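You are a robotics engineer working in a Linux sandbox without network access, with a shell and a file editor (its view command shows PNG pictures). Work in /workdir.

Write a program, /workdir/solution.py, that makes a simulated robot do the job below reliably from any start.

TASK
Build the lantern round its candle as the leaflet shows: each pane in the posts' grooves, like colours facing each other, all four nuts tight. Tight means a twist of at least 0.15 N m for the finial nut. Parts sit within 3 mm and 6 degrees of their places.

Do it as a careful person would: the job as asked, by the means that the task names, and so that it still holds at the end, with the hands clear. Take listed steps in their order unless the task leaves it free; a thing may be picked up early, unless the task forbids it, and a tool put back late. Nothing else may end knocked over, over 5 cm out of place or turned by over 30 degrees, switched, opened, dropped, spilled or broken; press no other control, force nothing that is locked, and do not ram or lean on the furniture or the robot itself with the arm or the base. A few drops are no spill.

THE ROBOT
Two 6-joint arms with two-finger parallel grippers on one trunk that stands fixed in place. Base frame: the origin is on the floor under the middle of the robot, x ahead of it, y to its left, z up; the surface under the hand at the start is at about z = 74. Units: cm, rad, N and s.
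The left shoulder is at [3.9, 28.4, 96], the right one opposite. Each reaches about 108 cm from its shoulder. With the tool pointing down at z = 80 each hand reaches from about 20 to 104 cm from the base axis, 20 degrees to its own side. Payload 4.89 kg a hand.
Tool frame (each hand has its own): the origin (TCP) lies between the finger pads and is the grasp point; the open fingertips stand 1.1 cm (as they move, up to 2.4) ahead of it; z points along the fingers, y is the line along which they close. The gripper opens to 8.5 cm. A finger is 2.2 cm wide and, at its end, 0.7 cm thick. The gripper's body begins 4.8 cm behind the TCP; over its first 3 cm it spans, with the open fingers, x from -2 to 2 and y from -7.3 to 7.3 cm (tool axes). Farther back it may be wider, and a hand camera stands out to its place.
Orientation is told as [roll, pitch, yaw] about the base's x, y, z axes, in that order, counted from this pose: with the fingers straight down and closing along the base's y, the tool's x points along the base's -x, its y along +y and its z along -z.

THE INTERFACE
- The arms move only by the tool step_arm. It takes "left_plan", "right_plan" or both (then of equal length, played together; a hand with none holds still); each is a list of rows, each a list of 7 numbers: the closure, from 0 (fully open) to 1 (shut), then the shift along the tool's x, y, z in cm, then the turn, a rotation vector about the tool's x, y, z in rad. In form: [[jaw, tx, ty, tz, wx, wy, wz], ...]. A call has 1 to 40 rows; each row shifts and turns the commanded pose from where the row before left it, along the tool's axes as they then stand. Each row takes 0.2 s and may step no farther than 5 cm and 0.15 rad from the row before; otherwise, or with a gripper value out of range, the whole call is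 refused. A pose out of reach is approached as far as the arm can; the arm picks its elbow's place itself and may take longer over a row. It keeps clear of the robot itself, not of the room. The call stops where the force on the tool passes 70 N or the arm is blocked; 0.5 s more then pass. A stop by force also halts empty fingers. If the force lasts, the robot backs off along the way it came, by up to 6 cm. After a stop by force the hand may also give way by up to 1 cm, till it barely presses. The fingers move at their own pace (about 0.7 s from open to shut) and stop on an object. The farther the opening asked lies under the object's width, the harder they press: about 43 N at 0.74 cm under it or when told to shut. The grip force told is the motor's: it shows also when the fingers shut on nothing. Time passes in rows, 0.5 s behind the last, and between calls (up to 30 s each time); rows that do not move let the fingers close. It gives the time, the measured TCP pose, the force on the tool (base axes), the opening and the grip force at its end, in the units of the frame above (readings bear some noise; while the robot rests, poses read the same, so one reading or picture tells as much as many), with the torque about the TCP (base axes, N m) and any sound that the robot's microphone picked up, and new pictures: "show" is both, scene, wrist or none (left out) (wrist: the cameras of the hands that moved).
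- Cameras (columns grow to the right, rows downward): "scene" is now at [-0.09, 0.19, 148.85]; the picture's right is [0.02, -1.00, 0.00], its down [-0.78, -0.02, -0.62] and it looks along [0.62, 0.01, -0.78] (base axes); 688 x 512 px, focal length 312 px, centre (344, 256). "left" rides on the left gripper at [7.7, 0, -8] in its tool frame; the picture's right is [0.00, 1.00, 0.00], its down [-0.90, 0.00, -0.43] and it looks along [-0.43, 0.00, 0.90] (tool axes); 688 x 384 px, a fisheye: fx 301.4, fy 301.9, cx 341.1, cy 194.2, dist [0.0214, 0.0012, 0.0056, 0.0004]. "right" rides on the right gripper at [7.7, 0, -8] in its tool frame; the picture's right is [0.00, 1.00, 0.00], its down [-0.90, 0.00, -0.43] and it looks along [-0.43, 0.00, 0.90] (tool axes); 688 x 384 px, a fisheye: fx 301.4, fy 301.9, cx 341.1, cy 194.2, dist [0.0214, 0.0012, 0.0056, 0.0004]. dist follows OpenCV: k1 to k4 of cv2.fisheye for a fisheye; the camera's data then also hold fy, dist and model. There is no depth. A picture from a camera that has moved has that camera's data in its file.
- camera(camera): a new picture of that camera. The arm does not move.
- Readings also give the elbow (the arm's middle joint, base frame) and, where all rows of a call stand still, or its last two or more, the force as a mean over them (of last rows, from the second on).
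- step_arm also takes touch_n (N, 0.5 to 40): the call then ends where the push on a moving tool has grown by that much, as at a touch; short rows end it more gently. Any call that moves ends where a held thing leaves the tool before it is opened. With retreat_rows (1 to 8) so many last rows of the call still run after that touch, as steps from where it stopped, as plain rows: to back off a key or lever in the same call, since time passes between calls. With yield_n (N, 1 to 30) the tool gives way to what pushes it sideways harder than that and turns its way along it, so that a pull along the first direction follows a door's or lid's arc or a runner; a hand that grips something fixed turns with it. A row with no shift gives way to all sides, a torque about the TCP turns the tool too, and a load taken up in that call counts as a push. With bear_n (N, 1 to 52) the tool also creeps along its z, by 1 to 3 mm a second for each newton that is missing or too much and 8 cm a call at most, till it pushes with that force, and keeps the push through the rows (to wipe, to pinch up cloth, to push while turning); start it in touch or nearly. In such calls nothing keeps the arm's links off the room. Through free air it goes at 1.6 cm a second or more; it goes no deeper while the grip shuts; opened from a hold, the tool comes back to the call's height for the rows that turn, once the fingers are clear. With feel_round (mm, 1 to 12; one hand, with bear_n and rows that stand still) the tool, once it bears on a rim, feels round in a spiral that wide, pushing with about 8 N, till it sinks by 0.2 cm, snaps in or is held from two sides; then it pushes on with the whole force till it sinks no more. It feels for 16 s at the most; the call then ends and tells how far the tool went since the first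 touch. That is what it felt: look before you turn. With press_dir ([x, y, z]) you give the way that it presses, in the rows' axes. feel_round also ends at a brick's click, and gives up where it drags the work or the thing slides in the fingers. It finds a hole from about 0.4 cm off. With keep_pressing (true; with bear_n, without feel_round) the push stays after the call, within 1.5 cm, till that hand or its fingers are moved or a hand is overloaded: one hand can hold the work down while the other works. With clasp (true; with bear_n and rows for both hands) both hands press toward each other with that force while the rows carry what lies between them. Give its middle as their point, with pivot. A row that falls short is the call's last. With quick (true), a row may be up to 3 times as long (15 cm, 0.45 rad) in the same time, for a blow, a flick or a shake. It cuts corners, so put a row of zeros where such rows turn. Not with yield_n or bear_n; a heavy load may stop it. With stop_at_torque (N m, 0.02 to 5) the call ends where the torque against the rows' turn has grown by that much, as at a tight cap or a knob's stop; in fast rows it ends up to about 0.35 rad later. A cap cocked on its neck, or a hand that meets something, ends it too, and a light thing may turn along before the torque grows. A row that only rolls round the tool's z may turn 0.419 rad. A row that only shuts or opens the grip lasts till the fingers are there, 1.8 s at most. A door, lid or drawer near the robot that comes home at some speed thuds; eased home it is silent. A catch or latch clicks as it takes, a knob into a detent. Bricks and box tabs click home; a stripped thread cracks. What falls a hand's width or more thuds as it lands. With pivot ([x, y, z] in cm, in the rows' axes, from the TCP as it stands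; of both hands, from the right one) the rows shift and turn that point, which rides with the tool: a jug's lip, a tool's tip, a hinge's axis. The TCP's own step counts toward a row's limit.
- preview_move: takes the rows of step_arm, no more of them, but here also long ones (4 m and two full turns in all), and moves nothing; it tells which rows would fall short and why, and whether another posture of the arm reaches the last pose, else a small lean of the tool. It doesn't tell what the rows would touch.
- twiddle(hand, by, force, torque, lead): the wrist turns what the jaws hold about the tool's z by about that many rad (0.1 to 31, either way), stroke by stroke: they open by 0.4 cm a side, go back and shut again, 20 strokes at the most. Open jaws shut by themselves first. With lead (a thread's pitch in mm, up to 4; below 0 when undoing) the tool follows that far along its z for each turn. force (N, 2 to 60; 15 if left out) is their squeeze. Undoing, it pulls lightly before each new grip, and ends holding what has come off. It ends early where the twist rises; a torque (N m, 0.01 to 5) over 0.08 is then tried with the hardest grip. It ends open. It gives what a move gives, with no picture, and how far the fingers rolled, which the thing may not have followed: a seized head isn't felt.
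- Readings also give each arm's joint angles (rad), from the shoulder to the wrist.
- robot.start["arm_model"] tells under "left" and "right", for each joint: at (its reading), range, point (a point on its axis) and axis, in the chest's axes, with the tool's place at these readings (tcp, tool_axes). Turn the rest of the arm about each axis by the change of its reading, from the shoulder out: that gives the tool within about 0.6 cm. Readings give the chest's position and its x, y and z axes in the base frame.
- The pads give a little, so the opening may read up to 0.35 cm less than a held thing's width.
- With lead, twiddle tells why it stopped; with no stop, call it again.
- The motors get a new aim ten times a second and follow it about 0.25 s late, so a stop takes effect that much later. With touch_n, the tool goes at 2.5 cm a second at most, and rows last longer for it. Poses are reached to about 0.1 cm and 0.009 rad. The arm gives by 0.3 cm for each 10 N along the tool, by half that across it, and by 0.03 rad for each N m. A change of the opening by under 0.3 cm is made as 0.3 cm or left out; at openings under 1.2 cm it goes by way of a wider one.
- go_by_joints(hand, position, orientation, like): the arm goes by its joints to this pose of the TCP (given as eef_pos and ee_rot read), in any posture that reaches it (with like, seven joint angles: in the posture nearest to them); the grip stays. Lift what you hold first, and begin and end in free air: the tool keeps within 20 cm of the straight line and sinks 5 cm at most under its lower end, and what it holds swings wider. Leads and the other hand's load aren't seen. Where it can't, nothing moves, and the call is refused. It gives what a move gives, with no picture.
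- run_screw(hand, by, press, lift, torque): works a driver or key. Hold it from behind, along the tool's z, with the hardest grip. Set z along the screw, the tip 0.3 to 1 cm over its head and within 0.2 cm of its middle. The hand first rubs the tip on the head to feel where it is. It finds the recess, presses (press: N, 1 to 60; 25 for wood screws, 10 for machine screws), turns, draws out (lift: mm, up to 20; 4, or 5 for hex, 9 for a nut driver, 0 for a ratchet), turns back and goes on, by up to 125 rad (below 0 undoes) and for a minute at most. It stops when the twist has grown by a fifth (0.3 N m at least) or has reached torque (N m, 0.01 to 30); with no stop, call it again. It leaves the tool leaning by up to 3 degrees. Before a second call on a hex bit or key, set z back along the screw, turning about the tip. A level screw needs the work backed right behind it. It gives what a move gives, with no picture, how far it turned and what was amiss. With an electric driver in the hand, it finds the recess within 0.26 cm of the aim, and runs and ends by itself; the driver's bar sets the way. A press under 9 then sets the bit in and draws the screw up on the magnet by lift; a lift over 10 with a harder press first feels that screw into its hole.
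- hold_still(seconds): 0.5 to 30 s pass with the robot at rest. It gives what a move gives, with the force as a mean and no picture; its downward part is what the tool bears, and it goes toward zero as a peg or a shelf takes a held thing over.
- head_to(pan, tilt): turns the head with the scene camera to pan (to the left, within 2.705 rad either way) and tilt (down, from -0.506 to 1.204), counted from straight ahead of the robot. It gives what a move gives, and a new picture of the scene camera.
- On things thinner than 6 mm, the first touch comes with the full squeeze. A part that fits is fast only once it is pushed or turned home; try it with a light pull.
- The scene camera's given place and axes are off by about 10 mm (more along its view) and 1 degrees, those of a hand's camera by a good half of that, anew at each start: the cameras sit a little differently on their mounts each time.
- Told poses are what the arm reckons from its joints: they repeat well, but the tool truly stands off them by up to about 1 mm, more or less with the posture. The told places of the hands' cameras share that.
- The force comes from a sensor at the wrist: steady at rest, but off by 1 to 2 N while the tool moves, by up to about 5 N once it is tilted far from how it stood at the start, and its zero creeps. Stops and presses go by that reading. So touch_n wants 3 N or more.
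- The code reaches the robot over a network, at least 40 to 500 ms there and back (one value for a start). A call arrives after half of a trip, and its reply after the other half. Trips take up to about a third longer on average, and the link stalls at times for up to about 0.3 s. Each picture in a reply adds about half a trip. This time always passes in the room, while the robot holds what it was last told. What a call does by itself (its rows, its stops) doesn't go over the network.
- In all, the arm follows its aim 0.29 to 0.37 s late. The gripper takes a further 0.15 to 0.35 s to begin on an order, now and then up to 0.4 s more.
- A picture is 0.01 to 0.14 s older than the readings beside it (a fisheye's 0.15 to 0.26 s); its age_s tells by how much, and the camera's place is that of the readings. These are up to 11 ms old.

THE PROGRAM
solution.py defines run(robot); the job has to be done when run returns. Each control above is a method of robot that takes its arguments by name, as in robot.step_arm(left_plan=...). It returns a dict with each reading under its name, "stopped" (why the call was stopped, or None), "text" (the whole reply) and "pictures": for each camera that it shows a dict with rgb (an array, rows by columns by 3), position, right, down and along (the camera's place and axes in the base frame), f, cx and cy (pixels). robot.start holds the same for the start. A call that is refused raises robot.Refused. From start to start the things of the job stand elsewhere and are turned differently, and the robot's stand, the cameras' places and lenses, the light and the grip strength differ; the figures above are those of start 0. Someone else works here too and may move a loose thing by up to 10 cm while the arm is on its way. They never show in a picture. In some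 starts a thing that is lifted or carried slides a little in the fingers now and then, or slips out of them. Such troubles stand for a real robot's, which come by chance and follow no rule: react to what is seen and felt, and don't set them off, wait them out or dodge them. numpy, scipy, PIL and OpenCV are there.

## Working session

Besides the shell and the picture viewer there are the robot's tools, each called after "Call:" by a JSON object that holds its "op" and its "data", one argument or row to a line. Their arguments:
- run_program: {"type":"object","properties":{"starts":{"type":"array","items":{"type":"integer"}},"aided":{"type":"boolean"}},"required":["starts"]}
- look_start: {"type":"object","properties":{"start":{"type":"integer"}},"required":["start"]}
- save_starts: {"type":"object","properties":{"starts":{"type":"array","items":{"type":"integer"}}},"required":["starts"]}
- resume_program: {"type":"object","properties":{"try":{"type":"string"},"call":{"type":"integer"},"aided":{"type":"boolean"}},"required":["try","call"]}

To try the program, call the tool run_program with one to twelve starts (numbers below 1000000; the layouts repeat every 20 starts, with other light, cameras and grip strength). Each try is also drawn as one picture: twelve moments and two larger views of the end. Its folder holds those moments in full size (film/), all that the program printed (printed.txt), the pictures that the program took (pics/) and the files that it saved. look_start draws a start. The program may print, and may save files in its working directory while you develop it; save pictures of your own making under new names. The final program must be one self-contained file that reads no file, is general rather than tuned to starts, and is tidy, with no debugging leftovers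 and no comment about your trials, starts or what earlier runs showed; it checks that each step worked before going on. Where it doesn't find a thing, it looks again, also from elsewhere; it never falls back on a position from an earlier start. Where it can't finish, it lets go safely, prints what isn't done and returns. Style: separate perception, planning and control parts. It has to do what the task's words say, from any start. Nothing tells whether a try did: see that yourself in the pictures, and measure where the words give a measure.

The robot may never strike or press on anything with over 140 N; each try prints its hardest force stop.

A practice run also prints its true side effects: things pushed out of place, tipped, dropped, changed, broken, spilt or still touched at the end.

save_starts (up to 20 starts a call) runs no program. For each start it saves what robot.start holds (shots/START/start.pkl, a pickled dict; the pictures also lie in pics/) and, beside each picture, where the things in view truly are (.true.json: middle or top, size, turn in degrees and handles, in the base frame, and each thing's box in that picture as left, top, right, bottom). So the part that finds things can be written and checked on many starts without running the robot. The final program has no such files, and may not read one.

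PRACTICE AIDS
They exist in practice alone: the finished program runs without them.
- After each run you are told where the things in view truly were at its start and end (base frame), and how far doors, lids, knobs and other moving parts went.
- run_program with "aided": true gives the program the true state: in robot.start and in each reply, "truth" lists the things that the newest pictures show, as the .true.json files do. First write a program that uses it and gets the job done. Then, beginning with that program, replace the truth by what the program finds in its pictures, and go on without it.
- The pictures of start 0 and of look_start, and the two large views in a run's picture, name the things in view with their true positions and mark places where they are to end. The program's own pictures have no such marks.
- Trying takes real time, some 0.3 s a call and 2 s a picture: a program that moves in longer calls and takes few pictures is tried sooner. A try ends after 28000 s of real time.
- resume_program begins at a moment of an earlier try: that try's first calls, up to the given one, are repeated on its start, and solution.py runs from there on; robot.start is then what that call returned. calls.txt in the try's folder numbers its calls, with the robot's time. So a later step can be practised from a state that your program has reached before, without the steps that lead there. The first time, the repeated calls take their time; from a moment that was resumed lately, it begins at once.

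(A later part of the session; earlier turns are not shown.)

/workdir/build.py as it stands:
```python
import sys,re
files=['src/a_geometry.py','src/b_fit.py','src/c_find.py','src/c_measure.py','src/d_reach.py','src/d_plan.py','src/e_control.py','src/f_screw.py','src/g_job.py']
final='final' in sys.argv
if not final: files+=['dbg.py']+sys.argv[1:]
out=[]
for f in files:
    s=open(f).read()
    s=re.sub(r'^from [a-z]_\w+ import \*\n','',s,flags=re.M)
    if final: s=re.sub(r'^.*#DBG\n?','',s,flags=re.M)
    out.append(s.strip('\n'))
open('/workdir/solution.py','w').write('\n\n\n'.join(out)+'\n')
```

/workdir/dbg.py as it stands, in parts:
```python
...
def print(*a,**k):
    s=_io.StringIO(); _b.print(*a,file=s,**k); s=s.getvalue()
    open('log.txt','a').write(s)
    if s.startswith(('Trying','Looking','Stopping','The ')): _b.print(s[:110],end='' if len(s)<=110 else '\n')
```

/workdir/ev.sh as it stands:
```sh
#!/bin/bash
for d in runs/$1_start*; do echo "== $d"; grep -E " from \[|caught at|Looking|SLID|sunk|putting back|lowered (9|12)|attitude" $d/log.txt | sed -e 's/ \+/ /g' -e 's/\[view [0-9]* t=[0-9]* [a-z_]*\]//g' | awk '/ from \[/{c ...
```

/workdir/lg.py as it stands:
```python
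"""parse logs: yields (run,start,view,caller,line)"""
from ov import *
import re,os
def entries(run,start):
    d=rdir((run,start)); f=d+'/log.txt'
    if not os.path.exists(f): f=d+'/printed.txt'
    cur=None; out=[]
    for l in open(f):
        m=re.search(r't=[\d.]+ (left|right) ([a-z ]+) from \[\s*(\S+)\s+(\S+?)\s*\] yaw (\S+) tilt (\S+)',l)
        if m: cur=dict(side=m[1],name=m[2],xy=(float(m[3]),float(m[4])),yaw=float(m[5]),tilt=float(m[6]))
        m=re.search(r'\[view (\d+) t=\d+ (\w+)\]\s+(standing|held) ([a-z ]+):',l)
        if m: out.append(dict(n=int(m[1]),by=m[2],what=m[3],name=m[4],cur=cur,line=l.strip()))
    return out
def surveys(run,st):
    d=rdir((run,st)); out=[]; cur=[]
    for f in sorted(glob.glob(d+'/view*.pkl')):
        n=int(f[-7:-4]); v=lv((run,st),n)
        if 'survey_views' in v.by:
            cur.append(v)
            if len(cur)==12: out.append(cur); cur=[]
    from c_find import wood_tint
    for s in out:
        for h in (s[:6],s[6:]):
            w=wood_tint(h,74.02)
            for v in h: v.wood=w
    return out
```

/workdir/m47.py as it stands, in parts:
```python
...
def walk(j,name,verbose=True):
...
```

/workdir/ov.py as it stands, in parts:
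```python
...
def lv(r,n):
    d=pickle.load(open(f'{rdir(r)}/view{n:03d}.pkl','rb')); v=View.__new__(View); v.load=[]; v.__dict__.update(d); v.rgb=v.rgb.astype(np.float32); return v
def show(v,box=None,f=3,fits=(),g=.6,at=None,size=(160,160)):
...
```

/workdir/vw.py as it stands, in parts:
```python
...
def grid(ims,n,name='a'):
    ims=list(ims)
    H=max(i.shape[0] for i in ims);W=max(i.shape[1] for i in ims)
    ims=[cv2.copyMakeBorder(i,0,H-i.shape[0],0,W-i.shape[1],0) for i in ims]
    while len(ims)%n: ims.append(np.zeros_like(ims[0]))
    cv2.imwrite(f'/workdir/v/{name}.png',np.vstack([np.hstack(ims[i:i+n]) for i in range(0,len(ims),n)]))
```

Call:
{"op": "run_program", "data": {
  "starts": [50,51,53,54,55,56,57,58]
}}

```text
start 50: the program ran to its end; ended at 1544 s after 635 calls; force stops 0; side effects: none; picture: runs/032_start50/film.png
truly, at the start (base frame, cm): lantern candle middle [55.5, -22.5, 76.9], turned 149.0 degrees; grooved post middle [70.0, 16.0, 80.9], turned -82.0 degrees; grooved post middle [70.9, 9.4, 80.9], turned -82.0 degrees; grooved post middle [76.5, 16.9, 80.9], turned -82.0 degrees; grooved post middle [77.5, 10.4, 80.9], turned -82.0 degrees; amber pane middle [70.9, -16.0, 80.2], turned -24.0 degrees; violet pane middle [66.0, -27.0, 80.2], turned -24.0 degrees; amber pane middle [69.3, -19.7, 80.2], turned -24.0 degrees; violet pane middle [67.6, -23.3, 80.2], turned -24.0 degrees; lantern roof middle [57.9, 17.2, 76.1], turned -95.0 degrees; finial nut middle [79.6, -19.2, 75.1], turned 22.0 degrees; finial nut middle [70.4, -38.0, 75.1], turned 163.0 degrees; finial nut middle [52.5, -0.4, 75.1], turned 13.0 degrees; finial nut middle [64.7, -34.2, 75.1], turned 140.0 degrees; pane rack middle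 [68.4, -21.5, 75.7], turned -114.0 degrees; lantern base middle [66.0, -2.5, 80.7], turned -90.0 degrees
truly, at the end (base frame, cm): grooved post middle [71.2, -7.8, 80.7], turned 90.0 degrees; grooved post middle [60.8, -7.8, 80.7], turned 0.0 degrees; grooved post middle [60.8, 2.7, 80.7], turned -91.0 degrees; violet pane middle [66.0, -7.7, 80.6], turned 0.0 degrees; amber pane middle [60.8, -2.5, 80.6], turned -90.0 degrees; lantern roof middle [66.0, -2.6, 88.3], turned -90.0 degrees; finial nut middle [71.2, 2.7, 87.6], turned 178.0 degrees; finial nut middle [60.8, -7.7, 87.6], turned -163.0 degrees; finial nut middle [71.2, -7.7, 87.6], turned 145.0 degrees; finial nut middle [60.8, 2.7, 87.6], turned -152.0 degrees
The lantern is built, and its four nuts are tight.

start 51: the program ran to its end; ended at 1332 s after 636 calls; force stops 0; side effects: none; picture: runs/032_start51/film.png
truly, at the start (base frame, cm): lantern candle middle [60.9, -32.4, 76.9], turned 112.0 degrees; grooved post middle [70.3, 22.1, 80.9], turned -105.0 degrees; grooved post middle [68.6, 15.7, 80.9], turned -105.0 degrees; grooved post middle [76.7, 20.4, 80.9], turned -105.0 degrees; grooved post middle [75.0, 14.0, 80.9], turned -105.0 degrees; amber pane middle [74.3, -16.2, 80.2], turned 6.0 degrees; violet pane middle [75.7, -28.2, 80.2], turned 6.0 degrees; amber pane middle [74.8, -20.2, 80.2], turned 6.0 degrees; violet pane middle [75.2, -24.2, 80.2], turned 6.0 degrees; lantern roof middle [45.6, 14.6, 76.1], turned 110.0 degrees; finial nut middle [62.4, -17.0, 75.1], turned 174.0 degrees; finial nut middle [85.6, -31.5, 75.1], turned 62.0 degrees; finial nut middle [79.0, -5.9, 75.1], turned 108.0 degrees; finial nut middle [52.1, -3.3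, 75.1], turned 173.0 degrees; peg board middle [72.6, 18.1, 75.5], turned -105.0 degrees; lantern base middle [66.0, -2.5, 80.7], turned -90.0 degrees
truly, at the end (base frame, cm): grooved post middle [60.8, -7.8, 80.7], turned 0.0 degrees; grooved post middle [71.2, -7.7, 80.7], turned 90.0 degrees; grooved post middle [60.8, 2.6, 80.7], turned -90.0 degrees; amber pane middle [60.9, -2.6, 80.6], turned 91.0 degrees; violet pane middle [66.0, -7.7, 80.6], turned 0.0 degrees; lantern roof middle [66.0, -2.5, 88.3], turned 90.0 degrees; finial nut middle [60.8, 2.6, 87.6], turned -103.0 degrees; finial nut middle [71.2, 2.7, 87.6], turned 170.0 degrees; finial nut middle [60.8, -7.8, 87.6], turned 41.0 degrees; finial nut middle [71.2, -7.7, 87.6], turned -52.0 degrees
The lantern is built, and its four nuts are tight.

start 53: the program ran to its end; ended at 1413 s after 651 calls; force stops 0; side effects: none; picture: runs/032_start53/film.png
truly, at the start (base frame, cm): lantern candle middle [93.0, -30.5, 76.9], turned -36.0 degrees; grooved post middle [84.4, 19.1, 80.9], turned -93.0 degrees; grooved post middle [84.0, 12.5, 80.9], turned -93.0 degrees; grooved post middle [91.0, 18.8, 80.9], turned -93.0 degrees; grooved post middle [90.6, 12.2, 80.9], turned -93.0 degrees; amber pane middle [80.8, -24.0, 80.2], turned -26.0 degrees; violet pane middle [75.6, -34.8, 80.2], turned -26.0 degrees; amber pane middle [79.1, -27.6, 80.2], turned -26.0 degrees; violet pane middle [77.3, -31.2, 80.2], turned -26.0 degrees; lantern roof middle [63.4, 18.4, 76.1], turned -70.0 degrees; finial nut middle [66.5, -2.5, 75.1], turned -25.0 degrees; finial nut middle [101.5, -41.0, 75.1], turned -133.0 degrees; finial nut middle [61.2, -23.1, 75.1], turned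 98.0 degrees; finial nut middle [93.0, -13.8, 75.1], turned -3.0 degrees; pane rack middle [78.2, -29.4, 75.7], turned -116.0 degrees; peg board middle [87.5, 15.6, 75.5], turned -93.0 degrees
truly, at the end (base frame, cm): grooved post middle [75.7, -12.8, 80.7], turned 0.0 degrees; grooved post middle [86.2, -12.7, 80.7], turned 90.0 degrees; grooved post middle [75.8, -2.2, 80.7], turned -90.0 degrees; grooved post middle [86.3, -2.2, 80.7], turned 180.0 degrees; amber pane middle [75.8, -7.4, 80.6], turned -91.0 degrees; violet pane middle [81.0, -12.7, 80.6], turned 0.0 degrees; violet pane middle [81.1, -2.2, 80.6], turned 0.0 degrees; lantern roof middle [81.0, -7.5, 88.3], turned -90.0 degrees; finial nut middle [75.8, -12.7, 87.6], turned 154.0 degrees; finial nut middle [86.2, -12.7, 87.6], turned -14.0 degrees; finial nut middle [75.8, -2.3, 87.6], turned 145.0 degrees; finial nut middle [86.2, -2.3, 87.6], turned 24.0 degrees
The lantern is built, and its four nuts are tight.

start 54: the program ran to its end; ended at 1305 s after 619 calls; force stops 0; side effects: none; picture: runs/032_start54/film.png
truly, at the start (base frame, cm): lantern candle middle [47.6, -39.6, 76.9], turned 84.0 degrees; grooved post middle [73.2, 20.3, 80.9], turned -118.0 degrees; grooved post middle [70.1, 14.5, 80.9], turned -118.0 degrees; grooved post middle [79.0, 17.2, 80.9], turned -118.0 degrees; grooved post middle [75.9, 11.4, 80.9], turned -118.0 degrees; amber pane middle [67.6, -24.1, 80.2], turned -15.0 degrees; violet pane middle [64.5, -35.6, 80.2], turned -15.0 degrees; amber pane middle [66.6, -27.9, 80.2], turned -15.0 degrees; violet pane middle [65.5, -31.8, 80.2], turned -15.0 degrees; lantern roof middle [53.2, 23.4, 76.1], turned -157.0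 degrees; finial nut middle [52.0, -12.6, 75.1], turned -14.0 degrees; finial nut middle [72.4, -13.7, 75.1], turned -118.0 degrees; finial nut middle [60.4, 10.8, 75.1], turned -155.0 degrees; finial nut middle [47.8, -5.3, 75.1], turned 57.0 degrees; pane rack middle [66.1, -29.8, 75.7], turned -105.0 degrees; lantern base middle [66.0, -2.5, 80.7], turned -90.0 degrees
truly, at the end (base frame, cm): grooved post middle [60.8, -7.7, 80.7], turned 0.0 degrees; grooved post middle [71.2, -7.7, 80.7], turned 90.0 degrees; grooved post middle [71.2, 2.7, 80.7], turned 179.0 degrees; grooved post middle [60.8, 2.7, 80.7], turned -90.0 degrees; amber pane middle [71.2, -2.4, 80.6], turned -90.0 degrees; violet pane middle [65.9, -7.6, 80.6], turned 0.0 degrees; amber pane middle [60.8, -2.6, 80.6], turned -90.0 degrees; lantern roof middle [66.0, -2.5, 88.3], turned 180.0 degrees; finial nut middle [60.8, 2.7, 87.6], turned 52.0 degrees; finial nut middle [60.8, -7.7, 87.6], turned 24.0 degrees; finial nut middle [71.2, 2.7, 87.6], turned -18.0 degrees; finial nut middle [71.2, -7.7, 87.6], turned 107.0 degrees; pane rack middle [66.0, -29.9, 75.7], turned -105.0 degrees
The lantern is built, and its four nuts are tight.

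start 55: the program ran to its end; ended at 1483 s after 664 calls; force stops 0; side effects: none; picture: runs/032_start55/film.png
truly, at the start (base frame, cm): lantern candle middle [83.8, 5.2, 76.9], turned 24.0 degrees; grooved post middle [77.1, 31.3, 80.9], turned -99.0 degrees; grooved post middle [76.1, 24.7, 80.9], turned -99.0 degrees; grooved post middle [83.6, 30.2, 80.9], turned -99.0 degrees; grooved post middle [82.6, 23.7, 80.9], turned -99.0 degrees; amber pane middle [66.4, -9.7, 80.2], turned 2.0 degrees; violet pane middle [66.9, -21.7, 80.2], turned 2.0 degrees; amber pane middle [66.6, -13.7, 80.2], turned 2.0 degrees; violet pane middle [66.7, -17.7, 80.2], turned 2.0 degrees; lantern roof middle [57.2, 28.8, 76.1], turned 109.0 degrees; finial nut middle [95.4, -22.8, 75.1], turned -3.0 degrees; finial nut middle [43.7, -6.6, 75.1], turned 121.0 degrees; finial nut middle [78.9, -26.0, 75.1], turned 42.0 degrees; finial nut middle [85.0, -4.7, 75.1], turned -6.0 degrees; pane rack middle [66.7, -15.7, 75.7], turned -88.0 degrees; peg board middle [79.8, 27.5, 75.5], turned -99.0 degrees
truly, at the end (base frame, cm): grooved post middle [65.7, 2.3, 80.7], turned 0.0 degrees; grooved post middle [76.2, 2.3, 80.7], turned 90.0 degrees; grooved post middle [65.7, 12.6, 80.7], turned -90.0 degrees; amber pane middle [65.8, 7.4, 80.6], turned 90.0 degrees; violet pane middle [71.0, 2.3, 80.6], turned 0.0 degrees; lantern roof middle [70.9, 7.5, 88.3], turned 90.0 degrees; finial nut middle [76.2, 12.6, 87.6], turned 92.0 degrees; finial nut middle [76.2, 2.2, 87.6], turned -106.0 degrees; finial nut middle [65.8, 12.6, 87.6], turned 53.0 degrees; finial nut middle [65.8, 2.2, 87.6], turned 143.0 degrees
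Looking again: the nut isn't where it was seen.
The lantern is built, and its four nuts are tight.

start 56: the program ran to its end; ended at 1440 s after 652 calls; force stops 0; side effects: none; picture: runs/032_start56/film.png
truly, at the start (base frame, cm): lantern candle middle [48.4, 7.3, 76.9], turned -147.0 degrees; grooved post middle [75.0, 24.6, 80.9], turned -56.0 degrees; grooved post middle [78.7, 19.1, 80.9], turned -56.0 degrees; grooved post middle [80.5, 28.2, 80.9], turned -56.0 degrees; grooved post middle [84.1, 22.7, 80.9], turned -56.0 degrees; amber pane middle [63.8, -11.8, 80.2], turned 36.0 degrees; violet pane middle [70.9, -21.5, 80.2], turned 36.0 degrees; amber pane middle [66.2, -15.0, 80.2], turned 36.0 degrees; violet pane middle [68.6, -18.3, 80.2], turned 36.0 degrees; lantern roof middle [57.6, 22.4, 76.1], turned -154.0 degrees; finial nut middle [56.3, 9.5, 75.1], turned -129.0 degrees; finial nut middle [59.3, -1.8, 75.1], turned 10.0 degrees; finial nut middle [53.4, -24.6, 75.1], turned -131.0 degrees; finial nut middle [54.5, -2.2, 75.1], turned 116.0 degrees; peg board middle [79.6, 23.6, 75.5], turned -56.0 degrees; pane rack middle [67.4, -16.7, 75.7], turned -54.0 degrees
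truly, at the end (base frame, cm): grooved post middle [76.3, -2.8, 80.7], turned 90.0 degrees; grooved post middle [65.8, -2.7, 80.7], turned 0.0 degrees; grooved post middle [65.7, 7.7, 80.7], turned -90.0 degrees; grooved post middle [76.3, 7.7, 80.7], turned 180.0 degrees; amber pane middle [65.8, 2.5, 80.6], turned 90.0 degrees; amber pane middle [76.3, 2.4, 80.6], turned 90.0 degrees; violet pane middle [71.0, -2.7, 80.6], turned 0.0 degrees; lantern roof middle [71.0, 2.5, 88.3], turned -180.0 degrees; finial nut middle [76.2, 7.7, 87.6], turned 12.0 degrees; finial nut middle [76.2, -2.7, 87.6], turned -124.0 degrees; finial nut middle [65.8, 7.7, 87.6], turned -46.0 degrees; finial nut middle [65.8, -2.7, 87.6], turned -102.0 degrees
The lantern is built, and its four nuts are tight.

start 57: the program ran to its end; ended at 1308 s after 593 calls; force stops 0; side effects: none; picture: runs/032_start57/film.png
truly, at the start (base frame, cm): lantern candle middle [70.7, -10.7, 76.9], turned 5.0 degrees; grooved post middle [72.1, 30.8, 80.9], turned -58.0 degrees; grooved post middle [75.5, 25.2, 80.9], turned -58.0 degrees; grooved post middle [77.7, 34.3, 80.9], turned -58.0 degrees; grooved post middle [81.1, 28.7, 80.9], turned -58.0 degrees; amber pane middle [82.9, -4.1, 80.2], turned -8.0 degrees; violet pane middle [81.2, -16.0, 80.2], turned -8.0 degrees; amber pane middle [82.4, -8.1, 80.2], turned -8.0 degrees; violet pane middle [81.8, -12.0, 80.2], turned -8.0 degrees; lantern roof middle [48.9, 17.3, 76.1], turned -110.0 degrees; finial nut middle [85.4, 10.4, 75.1], turned 73.0 degrees; finial nut middle [44.1, -20.7, 75.1], turned -52.0 degrees; finial nut middle [50.7, -16.7, 75.1], turned -117.0 degrees; finial nut middle [60.0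, -11.5, 75.1], turned -44.0 degrees; peg board middle [76.6, 29.8, 75.5], turned -58.0 degrees; lantern base middle [71.0, 7.5, 80.7], turned -90.0 degrees
truly, at the end (base frame, cm): grooved post middle [76.3, 2.2, 80.7], turned 91.0 degrees; grooved post middle [65.8, 2.2, 80.7], turned 0.0 degrees; grooved post middle [65.9, 12.7, 80.7], turned -90.0 degrees; grooved post middle [76.2, 12.7, 80.7], turned -180.0 degrees; amber pane middle [76.3, 7.6, 80.6], turned -90.0 degrees; violet pane middle [71.0, 2.2, 80.6], turned 0.0 degrees; amber pane middle [65.9, 7.5, 80.6], turned -90.0 degrees; lantern roof middle [71.0, 7.5, 88.3], turned -90.0 degrees; finial nut middle [76.2, 12.7, 87.6], turned -18.0 degrees; finial nut middle [76.2, 2.3, 87.6], turned -11.0 degrees; finial nut middle [65.8, 12.7, 87.6], turned -56.0 degrees; finial nut middle [65.8, 2.3, 87.6], turned 100.0 degrees
The lantern is built, and its four nuts are tight.

start 58: the program ran to its end; ended at 1311 s after 641 calls; force stops 0; side effects: none; picture: runs/032_start58/film.png
truly, at the start (base frame, cm): lantern candle middle [88.3, 10.9, 76.9], turned 93.0 degrees; grooved post middle [75.4, 26.7, 80.9], turned -94.0 degrees; grooved post middle [74.9, 20.1, 80.9], turned -94.0 degrees; grooved post middle [82.0, 26.2, 80.9], turned -94.0 degrees; grooved post middle [81.5, 19.6, 80.9], turned -94.0 degrees; amber pane middle [77.3, -3.6, 80.2], turned -2.0 degrees; violet pane middle [77.0, -15.6, 80.2], turned -2.0 degrees; amber pane middle [77.2, -7.6, 80.2], turned -2.0 degrees; violet pane middle [77.1, -11.6, 80.2], turned -2.0 degrees; lantern roof middle [62.5, 34.8, 76.1], turned -100.0 degrees; finial nut middle [57.5, 3.3, 75.1], turned -155.0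 degrees; finial nut middle [63.9, -3.0, 75.1], turned 166.0 degrees; finial nut middle [73.5, -29.5, 75.1], turned -99.0 degrees; finial nut middle [56.7, -20.2, 75.1], turned 78.0 degrees; peg board middle [78.5, 23.1, 75.5], turned -94.0 degrees; lantern base middle [76.0, 7.5, 80.7], turned -90.0 degrees
truly, at the end (base frame, cm): grooved post middle [70.8, 2.2, 80.7], turned 0.0 degrees; grooved post middle [81.2, 2.2, 80.7], turned 90.0 degrees; grooved post middle [70.8, 12.6, 80.7], turned -90.0 degrees; amber pane middle [70.9, 7.5, 80.6], turned -90.0 degrees; violet pane middle [76.1, 2.2, 80.6], turned 0.0 degrees; lantern roof middle [75.9, 7.4, 88.3], turned -90.0 degrees; finial nut middle [70.8, 12.6, 87.6], turned -104.0 degrees; finial nut middle [81.2, 12.6, 87.6], turned -161.0 degrees; finial nut middle [70.8, 2.2, 87.6], turned 45.0 degrees; finial nut middle [81.2, 2.2, 87.6], turned -154.0 degrees
The lantern is built, and its four nuts are tight.
```

```bash
cd /workdir; ./ev.sh 032; ls runs/032_start53; grep -h "turns" runs/032_*/log.txt | sed 's/.*turns/turns/'
```

```text
== runs/032_start50
    right violet pane t=696.4 caught x4  caught at [ 0. 0. 0. 10.97]
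== runs/032_start51
    right amber pane t=376.6 caught x2  caught at [ 0. -0.05 -0.05 10.81]
    left roof from t=673.9 |  SLID roof: 0.78 0.05
    right nut from t=713.1 |  attitude 0.94 0.65 0.75
    right nut from t=1180.0 |  SLID nut: 0.91 0.17
== runs/032_start53
    right amber pane t=460.1 caught x2  caught at [ 0. 0. 0. 10.98]
    right nut from t=1273.3 |  SLID nut: 0.75 0.04
== runs/032_start54
== runs/032_start55
    right violet pane t=519.9 |  SLID violet pane: 0.59 0.58
    right violet pane t=615.0 caught x5  caught at [ 0. 0.05 -0.05 11.01]
    right nut from t=798.0 |  SLID nut: 0.79 0.09
    right nut from t=941.0 |  SLID nut: 0.77 0.08
    right nut from t=1097.7 |  SLID nut: 0.76 0.07
    right nut from t=1097.7 |  attitude 0.79 0.6 0.73
    right nut from t=1245.3 | Looking again: the nut isn't where it was seen.
== runs/032_start56
    left nut from t=1283.3 |  SLID nut: 1.00 0.19
== runs/032_start57
    left roof from t=656.8 |  attitude 0.94 0.62 0.75
    right nut from t=1166.9 |  SLID nut: 0.76 0.10
== runs/032_start58
    right amber pane t=447.2 caught x3  caught at [ 0. -0.05 0.05 10.99]
calls.txt
film
film.png
log.txt
pics
printed.txt
solution.py
view000.pkl
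view001.pkl
view002.pkl
view003.pkl
view004.pkl
view005.pkl
view006.pkl
view007.pkl
view008.pkl
view009.pkl
view010.pkl
view011.pkl
view012.pkl
view013.pkl
view014.pkl
view015.pkl
view016.pkl
view017.pkl
view018.pkl
view019.pkl
view020.pkl
view021.pkl
view022.pkl
view023.pkl
view024.pkl
view025.pkl
view026.pkl
view027.pkl
view028.pkl
view029.pkl
view030.pkl
view031.pkl
view032.pkl
view033.pkl
view034.pkl
view035.pkl
view036.pkl
view037.pkl
view038.pkl
view039.pkl
view040.pkl
view041.pkl
view042.pkl
view043.pkl
view044.pkl
view045.pkl
view046.pkl
view047.pkl
view048.pkl
view049.pkl
view050.pkl
view051.pkl
view052.pkl
view053.pkl
view054.pkl
view055.pkl
view056.pkl
view057.pkl
view058.pkl
view059.pkl
view060.pkl
view061.pkl
view062.pkl
view063.pkl
view064.pkl
view065.pkl
view066.pkl
view067.pkl
view068.pkl
view069.pkl
view070.pkl
view071.pkl
view072.pkl
view073.pkl
view074.pkl
view075.pkl
view076.pkl
view077.pkl
view078.pkl
view079.pkl
view080.pkl
view081.pkl
view082.pkl
view083.pkl
view084.pkl
view085.pkl
view086.pkl
view087.pkl
view088.pkl
view089.pkl
view090.pkl
view091.pkl
view092.pkl
view093.pkl
view094.pkl
view095.pkl
view096.pkl
view097.pkl
view098.pkl
view099.pkl
view100.pkl
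view101.pkl
view102.pkl
view103.pkl
view104.pkl
turns [-0.419  0.064  0.617 -1.599]
turns [-1.046 -0.341 -0.173 -1.984]
turns [-0.309  0.543 -0.395 -0.421]
turns [-1.067  0.321 -0.079 -1.628]
turns [ 0.478  0.388 -1.592 -0.491]
turns [-0.314  0.285 -0.554 -0.914]
turns [-0.253  0.392  0.002 -0.05 ]
turns [ 0.285  0.171 -0.025 -0.993]
```

View /workdir/runs/032_start53/film.png

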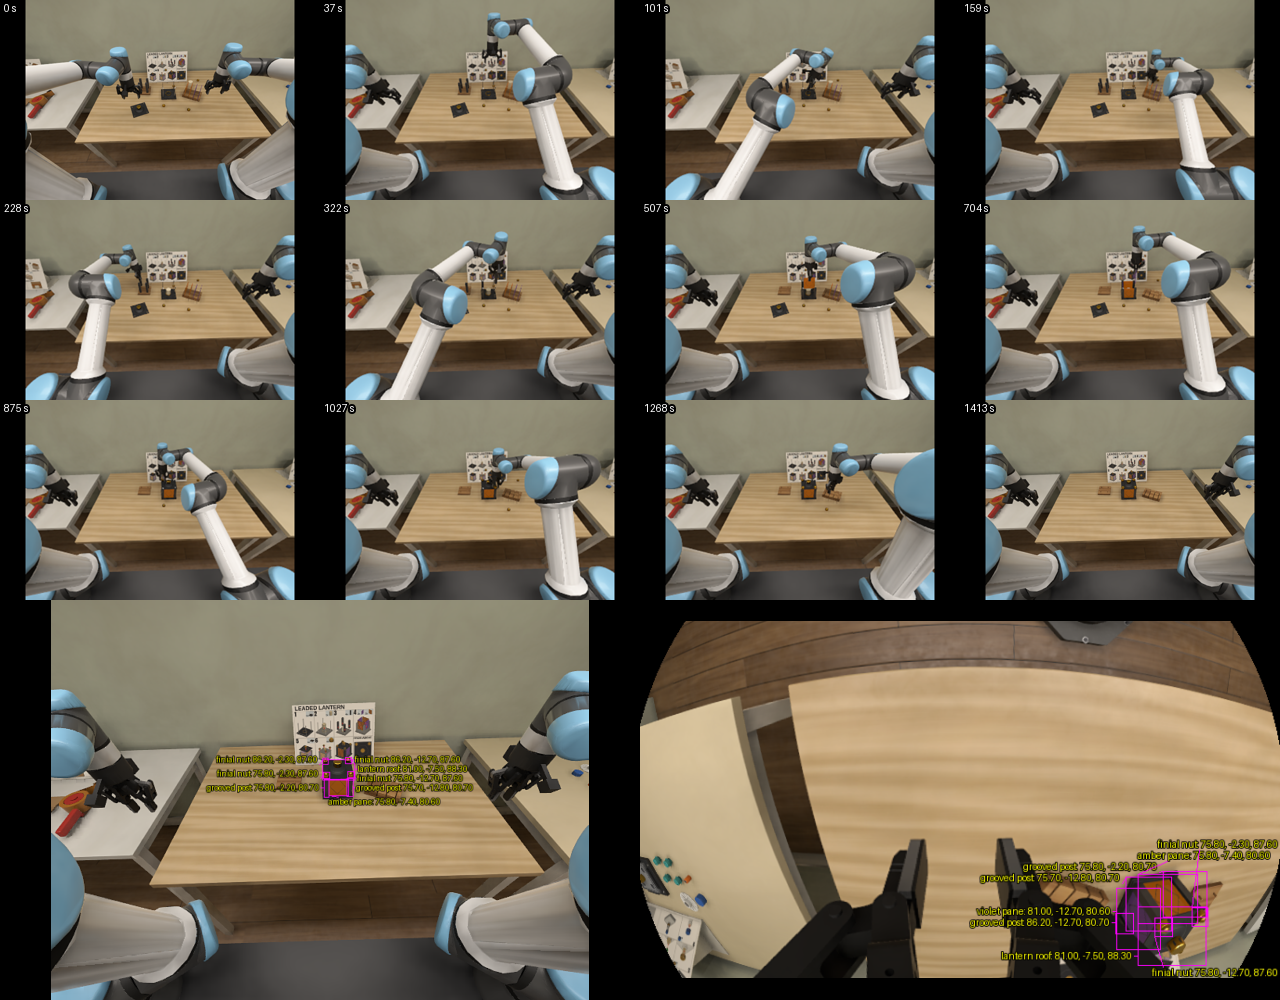

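```bash
cd /workdir && ls v | head -50; cat > m90.py <<'E'
from lg import *
from c_measure import *
ims=[]
for e in entries(32,54):
    pass
import re
L=open('runs/032_start54/log.txt').read()
i=L.index('roof from'); ns=[int(x) for x in re.findall(r'\[view (\d+)',L[i-400:i+900])]
print(ns)
for n in ns[:6]:
    v=lv((32,54),n); print(n,v.by[:2])
    ims.append(show(v,f=1))
grid(ims,2)
E
python3 m90.py
```

```text
a.png
b.png
c.png
cal0.pkl
cal1.pkl
cal2.pkl
cal3.pkl
cal5.pkl
cal6.pkl
cal7.pkl
cal8.pkl
cal9.pkl
things0.pkl
things1.pkl
things2.pkl
things3.pkl
things5.pkl
things6.pkl
things7.pkl
things8.pkl
things9.pkl
[76, 77, 78, 79, 80, 81, 82, 83, 84, 85]
76 ['view_from', 'locate_lantern']
77 ['view_from', 'locate_lantern']
78 ['view_from', 'locate_lantern']
79 ['view_from', 'views_of']
80 ['pick_up', 'bring']
81 ['view_from', 'hover']
```

View /workdir/v/a.png

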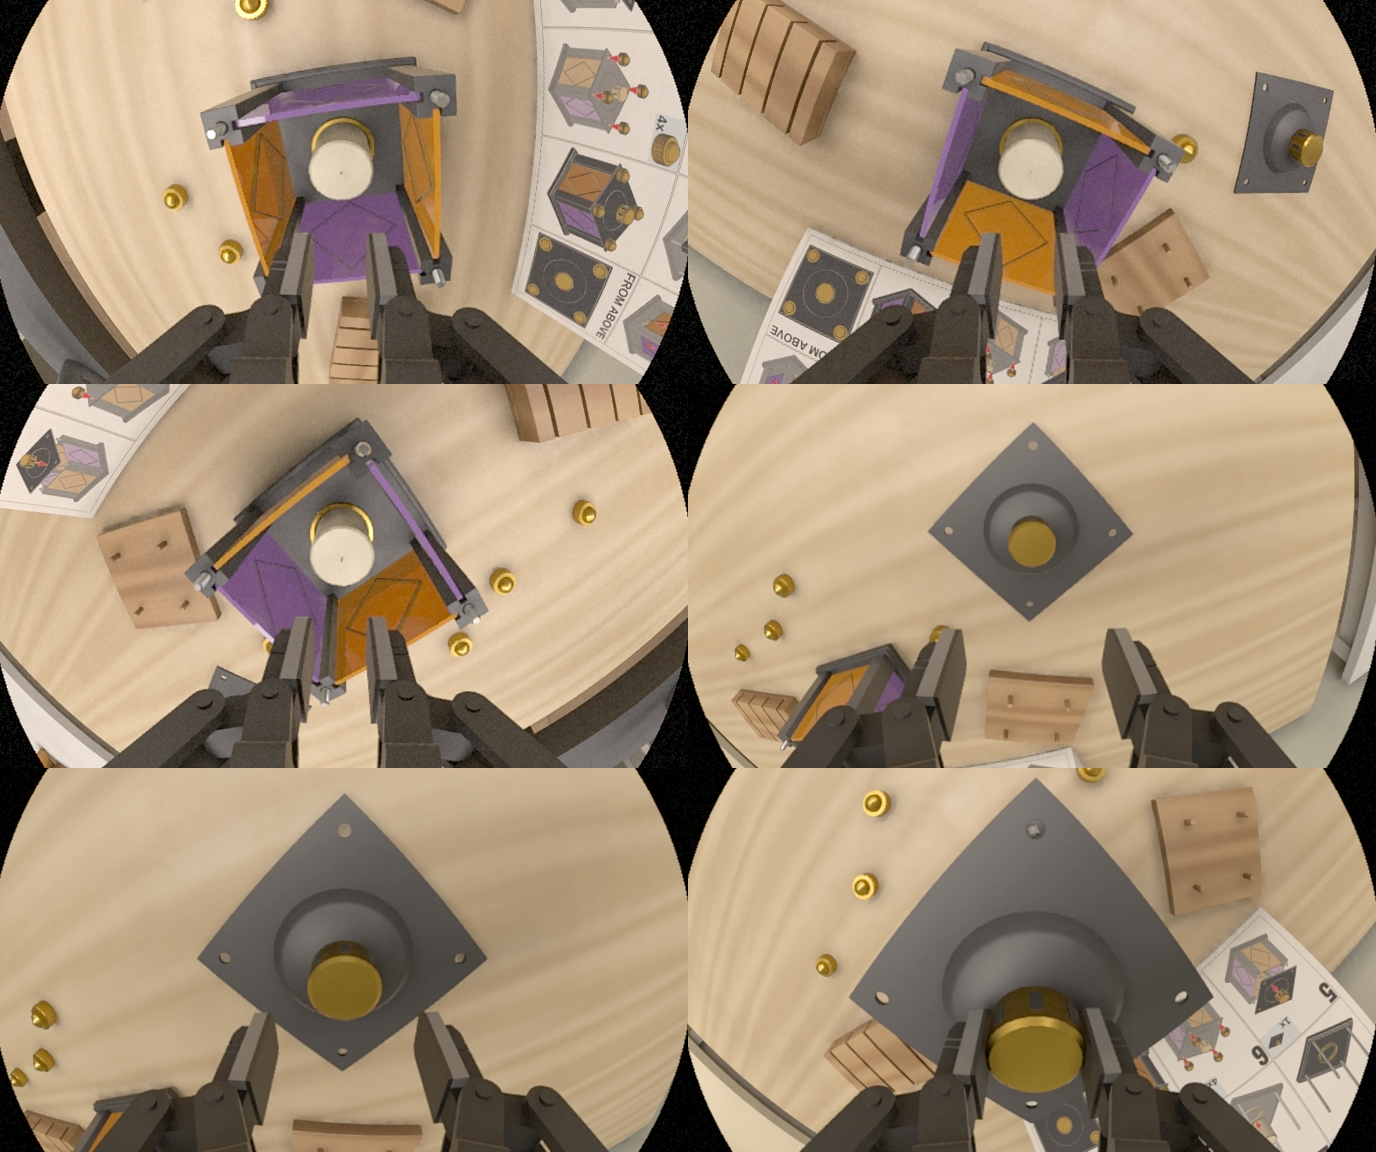

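```bash
cd /workdir && python3 build.py final && wc solution.py && grep -n "print\|open(\|pickle\|DBG\|truth\|import " solution.py && cat > lint.py <<'E'
import ast,re,collections
src=open('solution.py').read(); tree=ast.parse(src)
words=collections.Counter(re.findall(r'[A-Za-z_]\w*',re.sub(r'#.*','',src)))
defs=[]
for n in ast.walk(tree):
    if isinstance(n,(ast.FunctionDef,ast.ClassDef)): defs.append(n.name)
    if isinstance(n,ast.Name) and isinstance(n.ctx,ast.Store): defs.append(n.id)
    if isinstance(n,ast.Attribute) and isinstance(n.ctx,ast.Store): defs.append(n.attr)
    if isinstance(n,ast.alias): defs.append(n.asname or n.name)
    if isinstance(n,ast.arg): defs.append(n.arg)
print('once only:',sorted({d for d in defs if words[d]<2}))
# locals that are stored and never loaded
for f in ast.walk(tree):
    if isinstance(f,ast.FunctionDef):
        st={n.id for n in ast.walk(f) if isinstance(n,ast.Name) and isinstance(n.ctx,ast.Store)}|{a.arg for a in f.args.args}
        ld={n.id for n in ast.walk(f) if isinstance(n,ast.Name) and isinstance(n.ctx,ast.Load)}
        if st-ld-{'_','self'}: print(f.name,st-ld)
print('longest',max(map(len,src.splitlines())), sum(len(l)>125 for l in src.splitlines()))
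print('triple blank',len(re.findall(r'\n{4,}',src)))
E
python3 lint.py; python3 -c "import solution"; sed -n 1,60p solution.py
```

```text
  2072  11948 100761 solution.py
6:from collections import Counter
7:from dataclasses import dataclass, replace
8:from functools import cache, partial
9:from itertools import product
11:import cv2
12:import numpy as np
13:from scipy.ndimage import gaussian_filter1d
14:from scipy.spatial.transform import Rotation
1994:        print("A post stays a little out of square.")
2040:                print(f"Looking again: {setback}.")
2066:        print("The lantern is built, and its four nuts are tight.")
2068:        print(f"Stopping: {setback}. Not done: {', '.join(job.undone())}.")
2072:        print(f"The hands couldn't be drawn back: {setback}.")
once only: ['ROOF_HOLE', 'run']
toppled_posts {'merit'}
longest 138 9
triple blank 0
"""Builds the leaded lantern: candle, posts, panes, roof and nuts, in the leaflet's order.

Units are cm, rad and N. A pose is a 4 x 4 matrix. A part's own frame has its
origin in the middle of its foot, with z up.
"""
from collections import Counter
from dataclasses import dataclass, replace
from functools import cache, partial
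from itertools import product

import cv2
import numpy as np
from scipy.ndimage import gaussian_filter1d
from scipy.spatial.transform import Rotation

# =============================================================================
# The kit, the hand and geometry helpers
# =============================================================================

QUARTER = np.pi / 2
UP = np.array([0, 0, 1.0])

BASE_HALF, BASE_FLOOR, BASE_RIM = 6.9, 1.2, 1.1
RING_INNER, RING_OUTER, RING_TOP = 2.32, 2.61, 1.85
ROD_OFFSET, ROD_RADIUS, ROD_TOP = 5.2, 0.3, 13.4
CANDLE_RADIUS, CANDLE_BRIM, CANDLE_HEIGHT = 2.2, 2.17, 5.45
POST_HALF, POST_HEIGHT, BORE_RADIUS = 1.0, 11.0, 0.35
GROOVE_PLAY = 0.11
PANE_HALF, PANE_SKIN, PANE_HEIGHT, PANE_BEVEL = 4.5, 0.15, 10.8, 0.2
ROOF_HALF, ROOF_PLATE, ROOF_HOLE = 6.6, 0.3, 0.4
DOME_RADIUS, DOME_BRIM = 3.55, 1.1
KNOB_RADIUS, KNOB_BRIM, KNOB_TOP = 1.8, 4.0, 4.2
NUT_RADIUS, NUT_COLLAR, NUT_HEIGHT = 1.3, 1.3, 2.2
CAP_RADIUS, CAP_BRIM = 0.82, 1.75
NUT_TIPPED = (-0.68, 0.98)          # slope and middle's height of a nut that rests on collar and cap
BOARD_HALF, BOARD_TOP, PEG_TOP, PEG_OFFSET = 6.0, 1.4, 3.0, 3.3
RACK_HALF, RACK_FLOOR, RACK_TOP, RACK_SLOTS = (5.0, 8.0), 0.8, 3.4, (-6, -2, 2, 6)
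LEAFLET_HALF, LEAFLET_DEPTH, LEAFLET_HEIGHT = 21.0, 19.3, 26.5

FULL_OPENING = 8.5
FINGERS_DOWN = np.diag([-1.0, 1.0, -1.0])


def pose(position=(0, 0, 0), axes=None):
    result = np.eye(4)
    result[:3, 3] = position
    if axes is not None:
        result[:3, :3] = axes
    return result


def rotation(vector):
    return cv2.Rodrigues(np.asarray(vector, float))[0]


def rotation_vector(axes):
    return Rotation.from_matrix(axes[:3, :3]).as_rotvec()


def upright(position, yaw=0.0):
```

```bash
cd /workdir && grep -n "def toppled_posts" -A32 solution.py; grep -n "ROOF_HOLE" src/*.py; awk 'length>125{print NR": "length": "$0}' solution.py; grep -n "#" solution.py | grep -v "# ====" | cut -c1-170
```

```text
832:    def toppled_posts(self, count=8):
833-        """The likeliest poses of an iron bar that has two straight edges along its top."""
834-        heights, margin = np.arange(1, 11, 0.65), ((0, 0), (60, 60), (60, 60))
835-        iron = np.pad([self.outline(height, "iron", against=("wood", "paper", "timber")) * self.table_area for height in heights], margin)
836-        edges = np.pad([self.edges(height).astype(np.complex64) for height in heights], margin)
837-        feet = 2 * np.argwhere(cv2.dilate(iron[0], np.ones((5, 5)))[::2, ::2] > 0.4)
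838-        axis = np.outer(np.linspace(0.5, POST_HEIGHT - 0.5, 8), UP)
839-        beside = np.concatenate([axis + [0, 1.8, 0], axis - [0, 1.8, 0], np.outer([-0.8, POST_HEIGHT + 0.8], UP)])
840-        ridges = np.concatenate([axis + [-POST_HALF, side * POST_HALF, 0] for side in (-1, 1)])
841-
842-        def mean_at(volume, points):
843-            rows, columns = (feet[:, None] + np.round(points[:, :2] / CELL).astype(int)).transpose(2, 0, 1)
844-            return volume[np.abs(points[:, 2:] - heights).argmin(1), rows, columns].mean(1)
845-
846-        guesses = []
847-        for yaw in np.radians(np.arange(0, 360, 5)) if len(feet) else ():
848-            lines = np.array([cv2.dilate(layer, np.ones((2, 2))) for layer in -(edges * np.exp(-2j * yaw)).real.astype(np.float32)])
849-            for slope, lift in product((0, 0.14, 0.28, 0.5, 0.75, 1.0), (0, BOARD_TOP)):
850-                frame = lying((POST_HALF + lift) * UP, yaw, slope)
851-                merits = (mean_at(iron, carry_points(frame, axis)) - 0.5 * mean_at(iron, carry_points(frame, beside))
852-                          + mean_at(lines, carry_points(frame, ridges)))
853-                guesses += [(merits[n], shifted(frame, [*(GRID[0, 0] + (feet[n] - 60) * CELL), self.table]))
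854-                            for n in np.argsort(-merits)[:40]]
855-        chosen, middle = [], pose(POST_HEIGHT / 2 * UP)
856-        for merit, frame in sorted(guesses, key=lambda guess: -guess[0])[:4000]:
857-            if len(chosen) < count and all(gap(frame @ middle, other @ middle) > 1.5 for other in chosen):
858-                chosen.append(frame)
859-        return chosen
860-
861-    def base(self, roofed=False):
862-        """Roughly where the lantern stands, or None."""
863-        self.leaflet()
864-        if roofed:
src/a_geometry.py:30:ROOF_HALF, ROOF_PLATE, ROOF_HOLE = 6.6, 0.3, 0.4
477: 126:     collar, cap = (cylinder(radius, height).distance for radius, height in ((NUT_RADIUS, NUT_COLLAR), (CAP_RADIUS, CAP_BRIM)))
835: 138:         iron = np.pad([self.outline(height, "iron", against=("wood", "paper", "timber")) * self.table_area for height in heights], margin)
848: 132:             lines = np.array([cv2.dilate(layer, np.ones((2, 2))) for layer in -(edges * np.exp(-2j * yaw)).real.astype(np.float32)])
1297: 130:                 effort = 0.04 * abs(pick[1, 3] - reach.shoulder[1]) + 0.15 * abs(reach.unwound_yaw(pick) - reach.unwound_yaw(now))
1749: 127:         for tool in (above, *(arm.reach.upright_tool(above[:3, 3], roll) @ pose([-4, 0, -2]) for roll in (QUARTER, -QUARTER))):
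1756: 127:         """Checks that the part is there, and finds out how a nut rests, where a candle has its wick and a post its grooves."""
1860: 126:             if not arm.feel(raised(arm.aim, -min(1.5, start + 0.4)), 4, 0.15) or arm.height_over(goal) < max(start - 1, 0.35):
1908: 127:                      if clearance(arm.reach, base @ seat.pose @ inverse(arm.held.pose), arm.held, self.things()) > 0.4] + goals
1959: 134:                 self.built[transfer.seat] = Thing(part.kind, transfer.place @ miss if name == "roof" else transfer.place, part.colour)
17:# The kit, the hand and geometry helpers
35:NUT_TIPPED = (-0.68, 0.98)          # slope and middle's height of a nut that rests on collar and cap
263:# Perception: cameras and the fitting of edge models
281:        self.load = []              # solids in the hand that block the view
282:        self.wood = None            # the table's tint in this camera
333:# How an edge's inner side differs from its outer side, as a direction in RGB.
491:    if reach < 2:                                   # a lens blurs light, not pixel values
580:# Perception: finding the parts on the table
885:# Perception: measuring things from close by
1083:# Planning: what an arm can reach
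1162:# Planning: the order of work, grips and free ways
1165:# The leaflet's steps after the base. Poses count from the base; a post's grooves face its x and y.
1178:    contacts: tuple     # heights over the foot at which the pads may bear, the best first
1179:    ahead: float        # how far that is ahead of the TCP
1180:    opening: float      # the opening for closing in
1181:    width: tuple        # the openings that mean a good hold
1182:    grips: int          # in how many turns the part can be gripped
1183:    turns: int          # in how many turns it fits its seat
1184:    entry: float        # height over the table at which its foot meets the lantern
1194:# The parts that stand by themselves, with contacts and ahead for when they have toppled.
1282:    hands: dict             # for each side, the arm's reach and its tool's pose
1285:    table_top: np.ndarray   # spots well within the table's edge
1286:    margin: float = 0.4     # the room that a hand wants when it picks something up
1374:# Control: one arm
1394:        self.held = None            # the thing in the fingers, posed in the tool's frame
1505:# Control: screwing a nut on
1578:# The job
1586:# Where a part is tried that doesn't go in at once, as x, y and turn. A pane's two ends each seek their own groove.
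1603:        self.bases = {}             # the base's pose as each hand reckons it
1604:        self.built = {}             # for each filled seat, the part, posed from the base
1605:        self.tight = []             # the seats of the nuts that are tight
1606:        self.loose = []             # all that stands beside the lantern
1608:        self.jostled = False        # whether the lantern may have been pushed since it was last located
1610:        self.let_go_at = pose()     # where a hand last parted with something
1613:    # ---- what is where
1630:    # ---- moving about
1653:    # ---- looking
1787:    # ---- choosing
1805:    # ---- picking up
1828:    # ---- putting down
1916:    # ---- the whole
1930:            elif gap(arm.aim @ inverse(transfer.grip), part.pose) < 1:      # lost right over its place: it may be in
```

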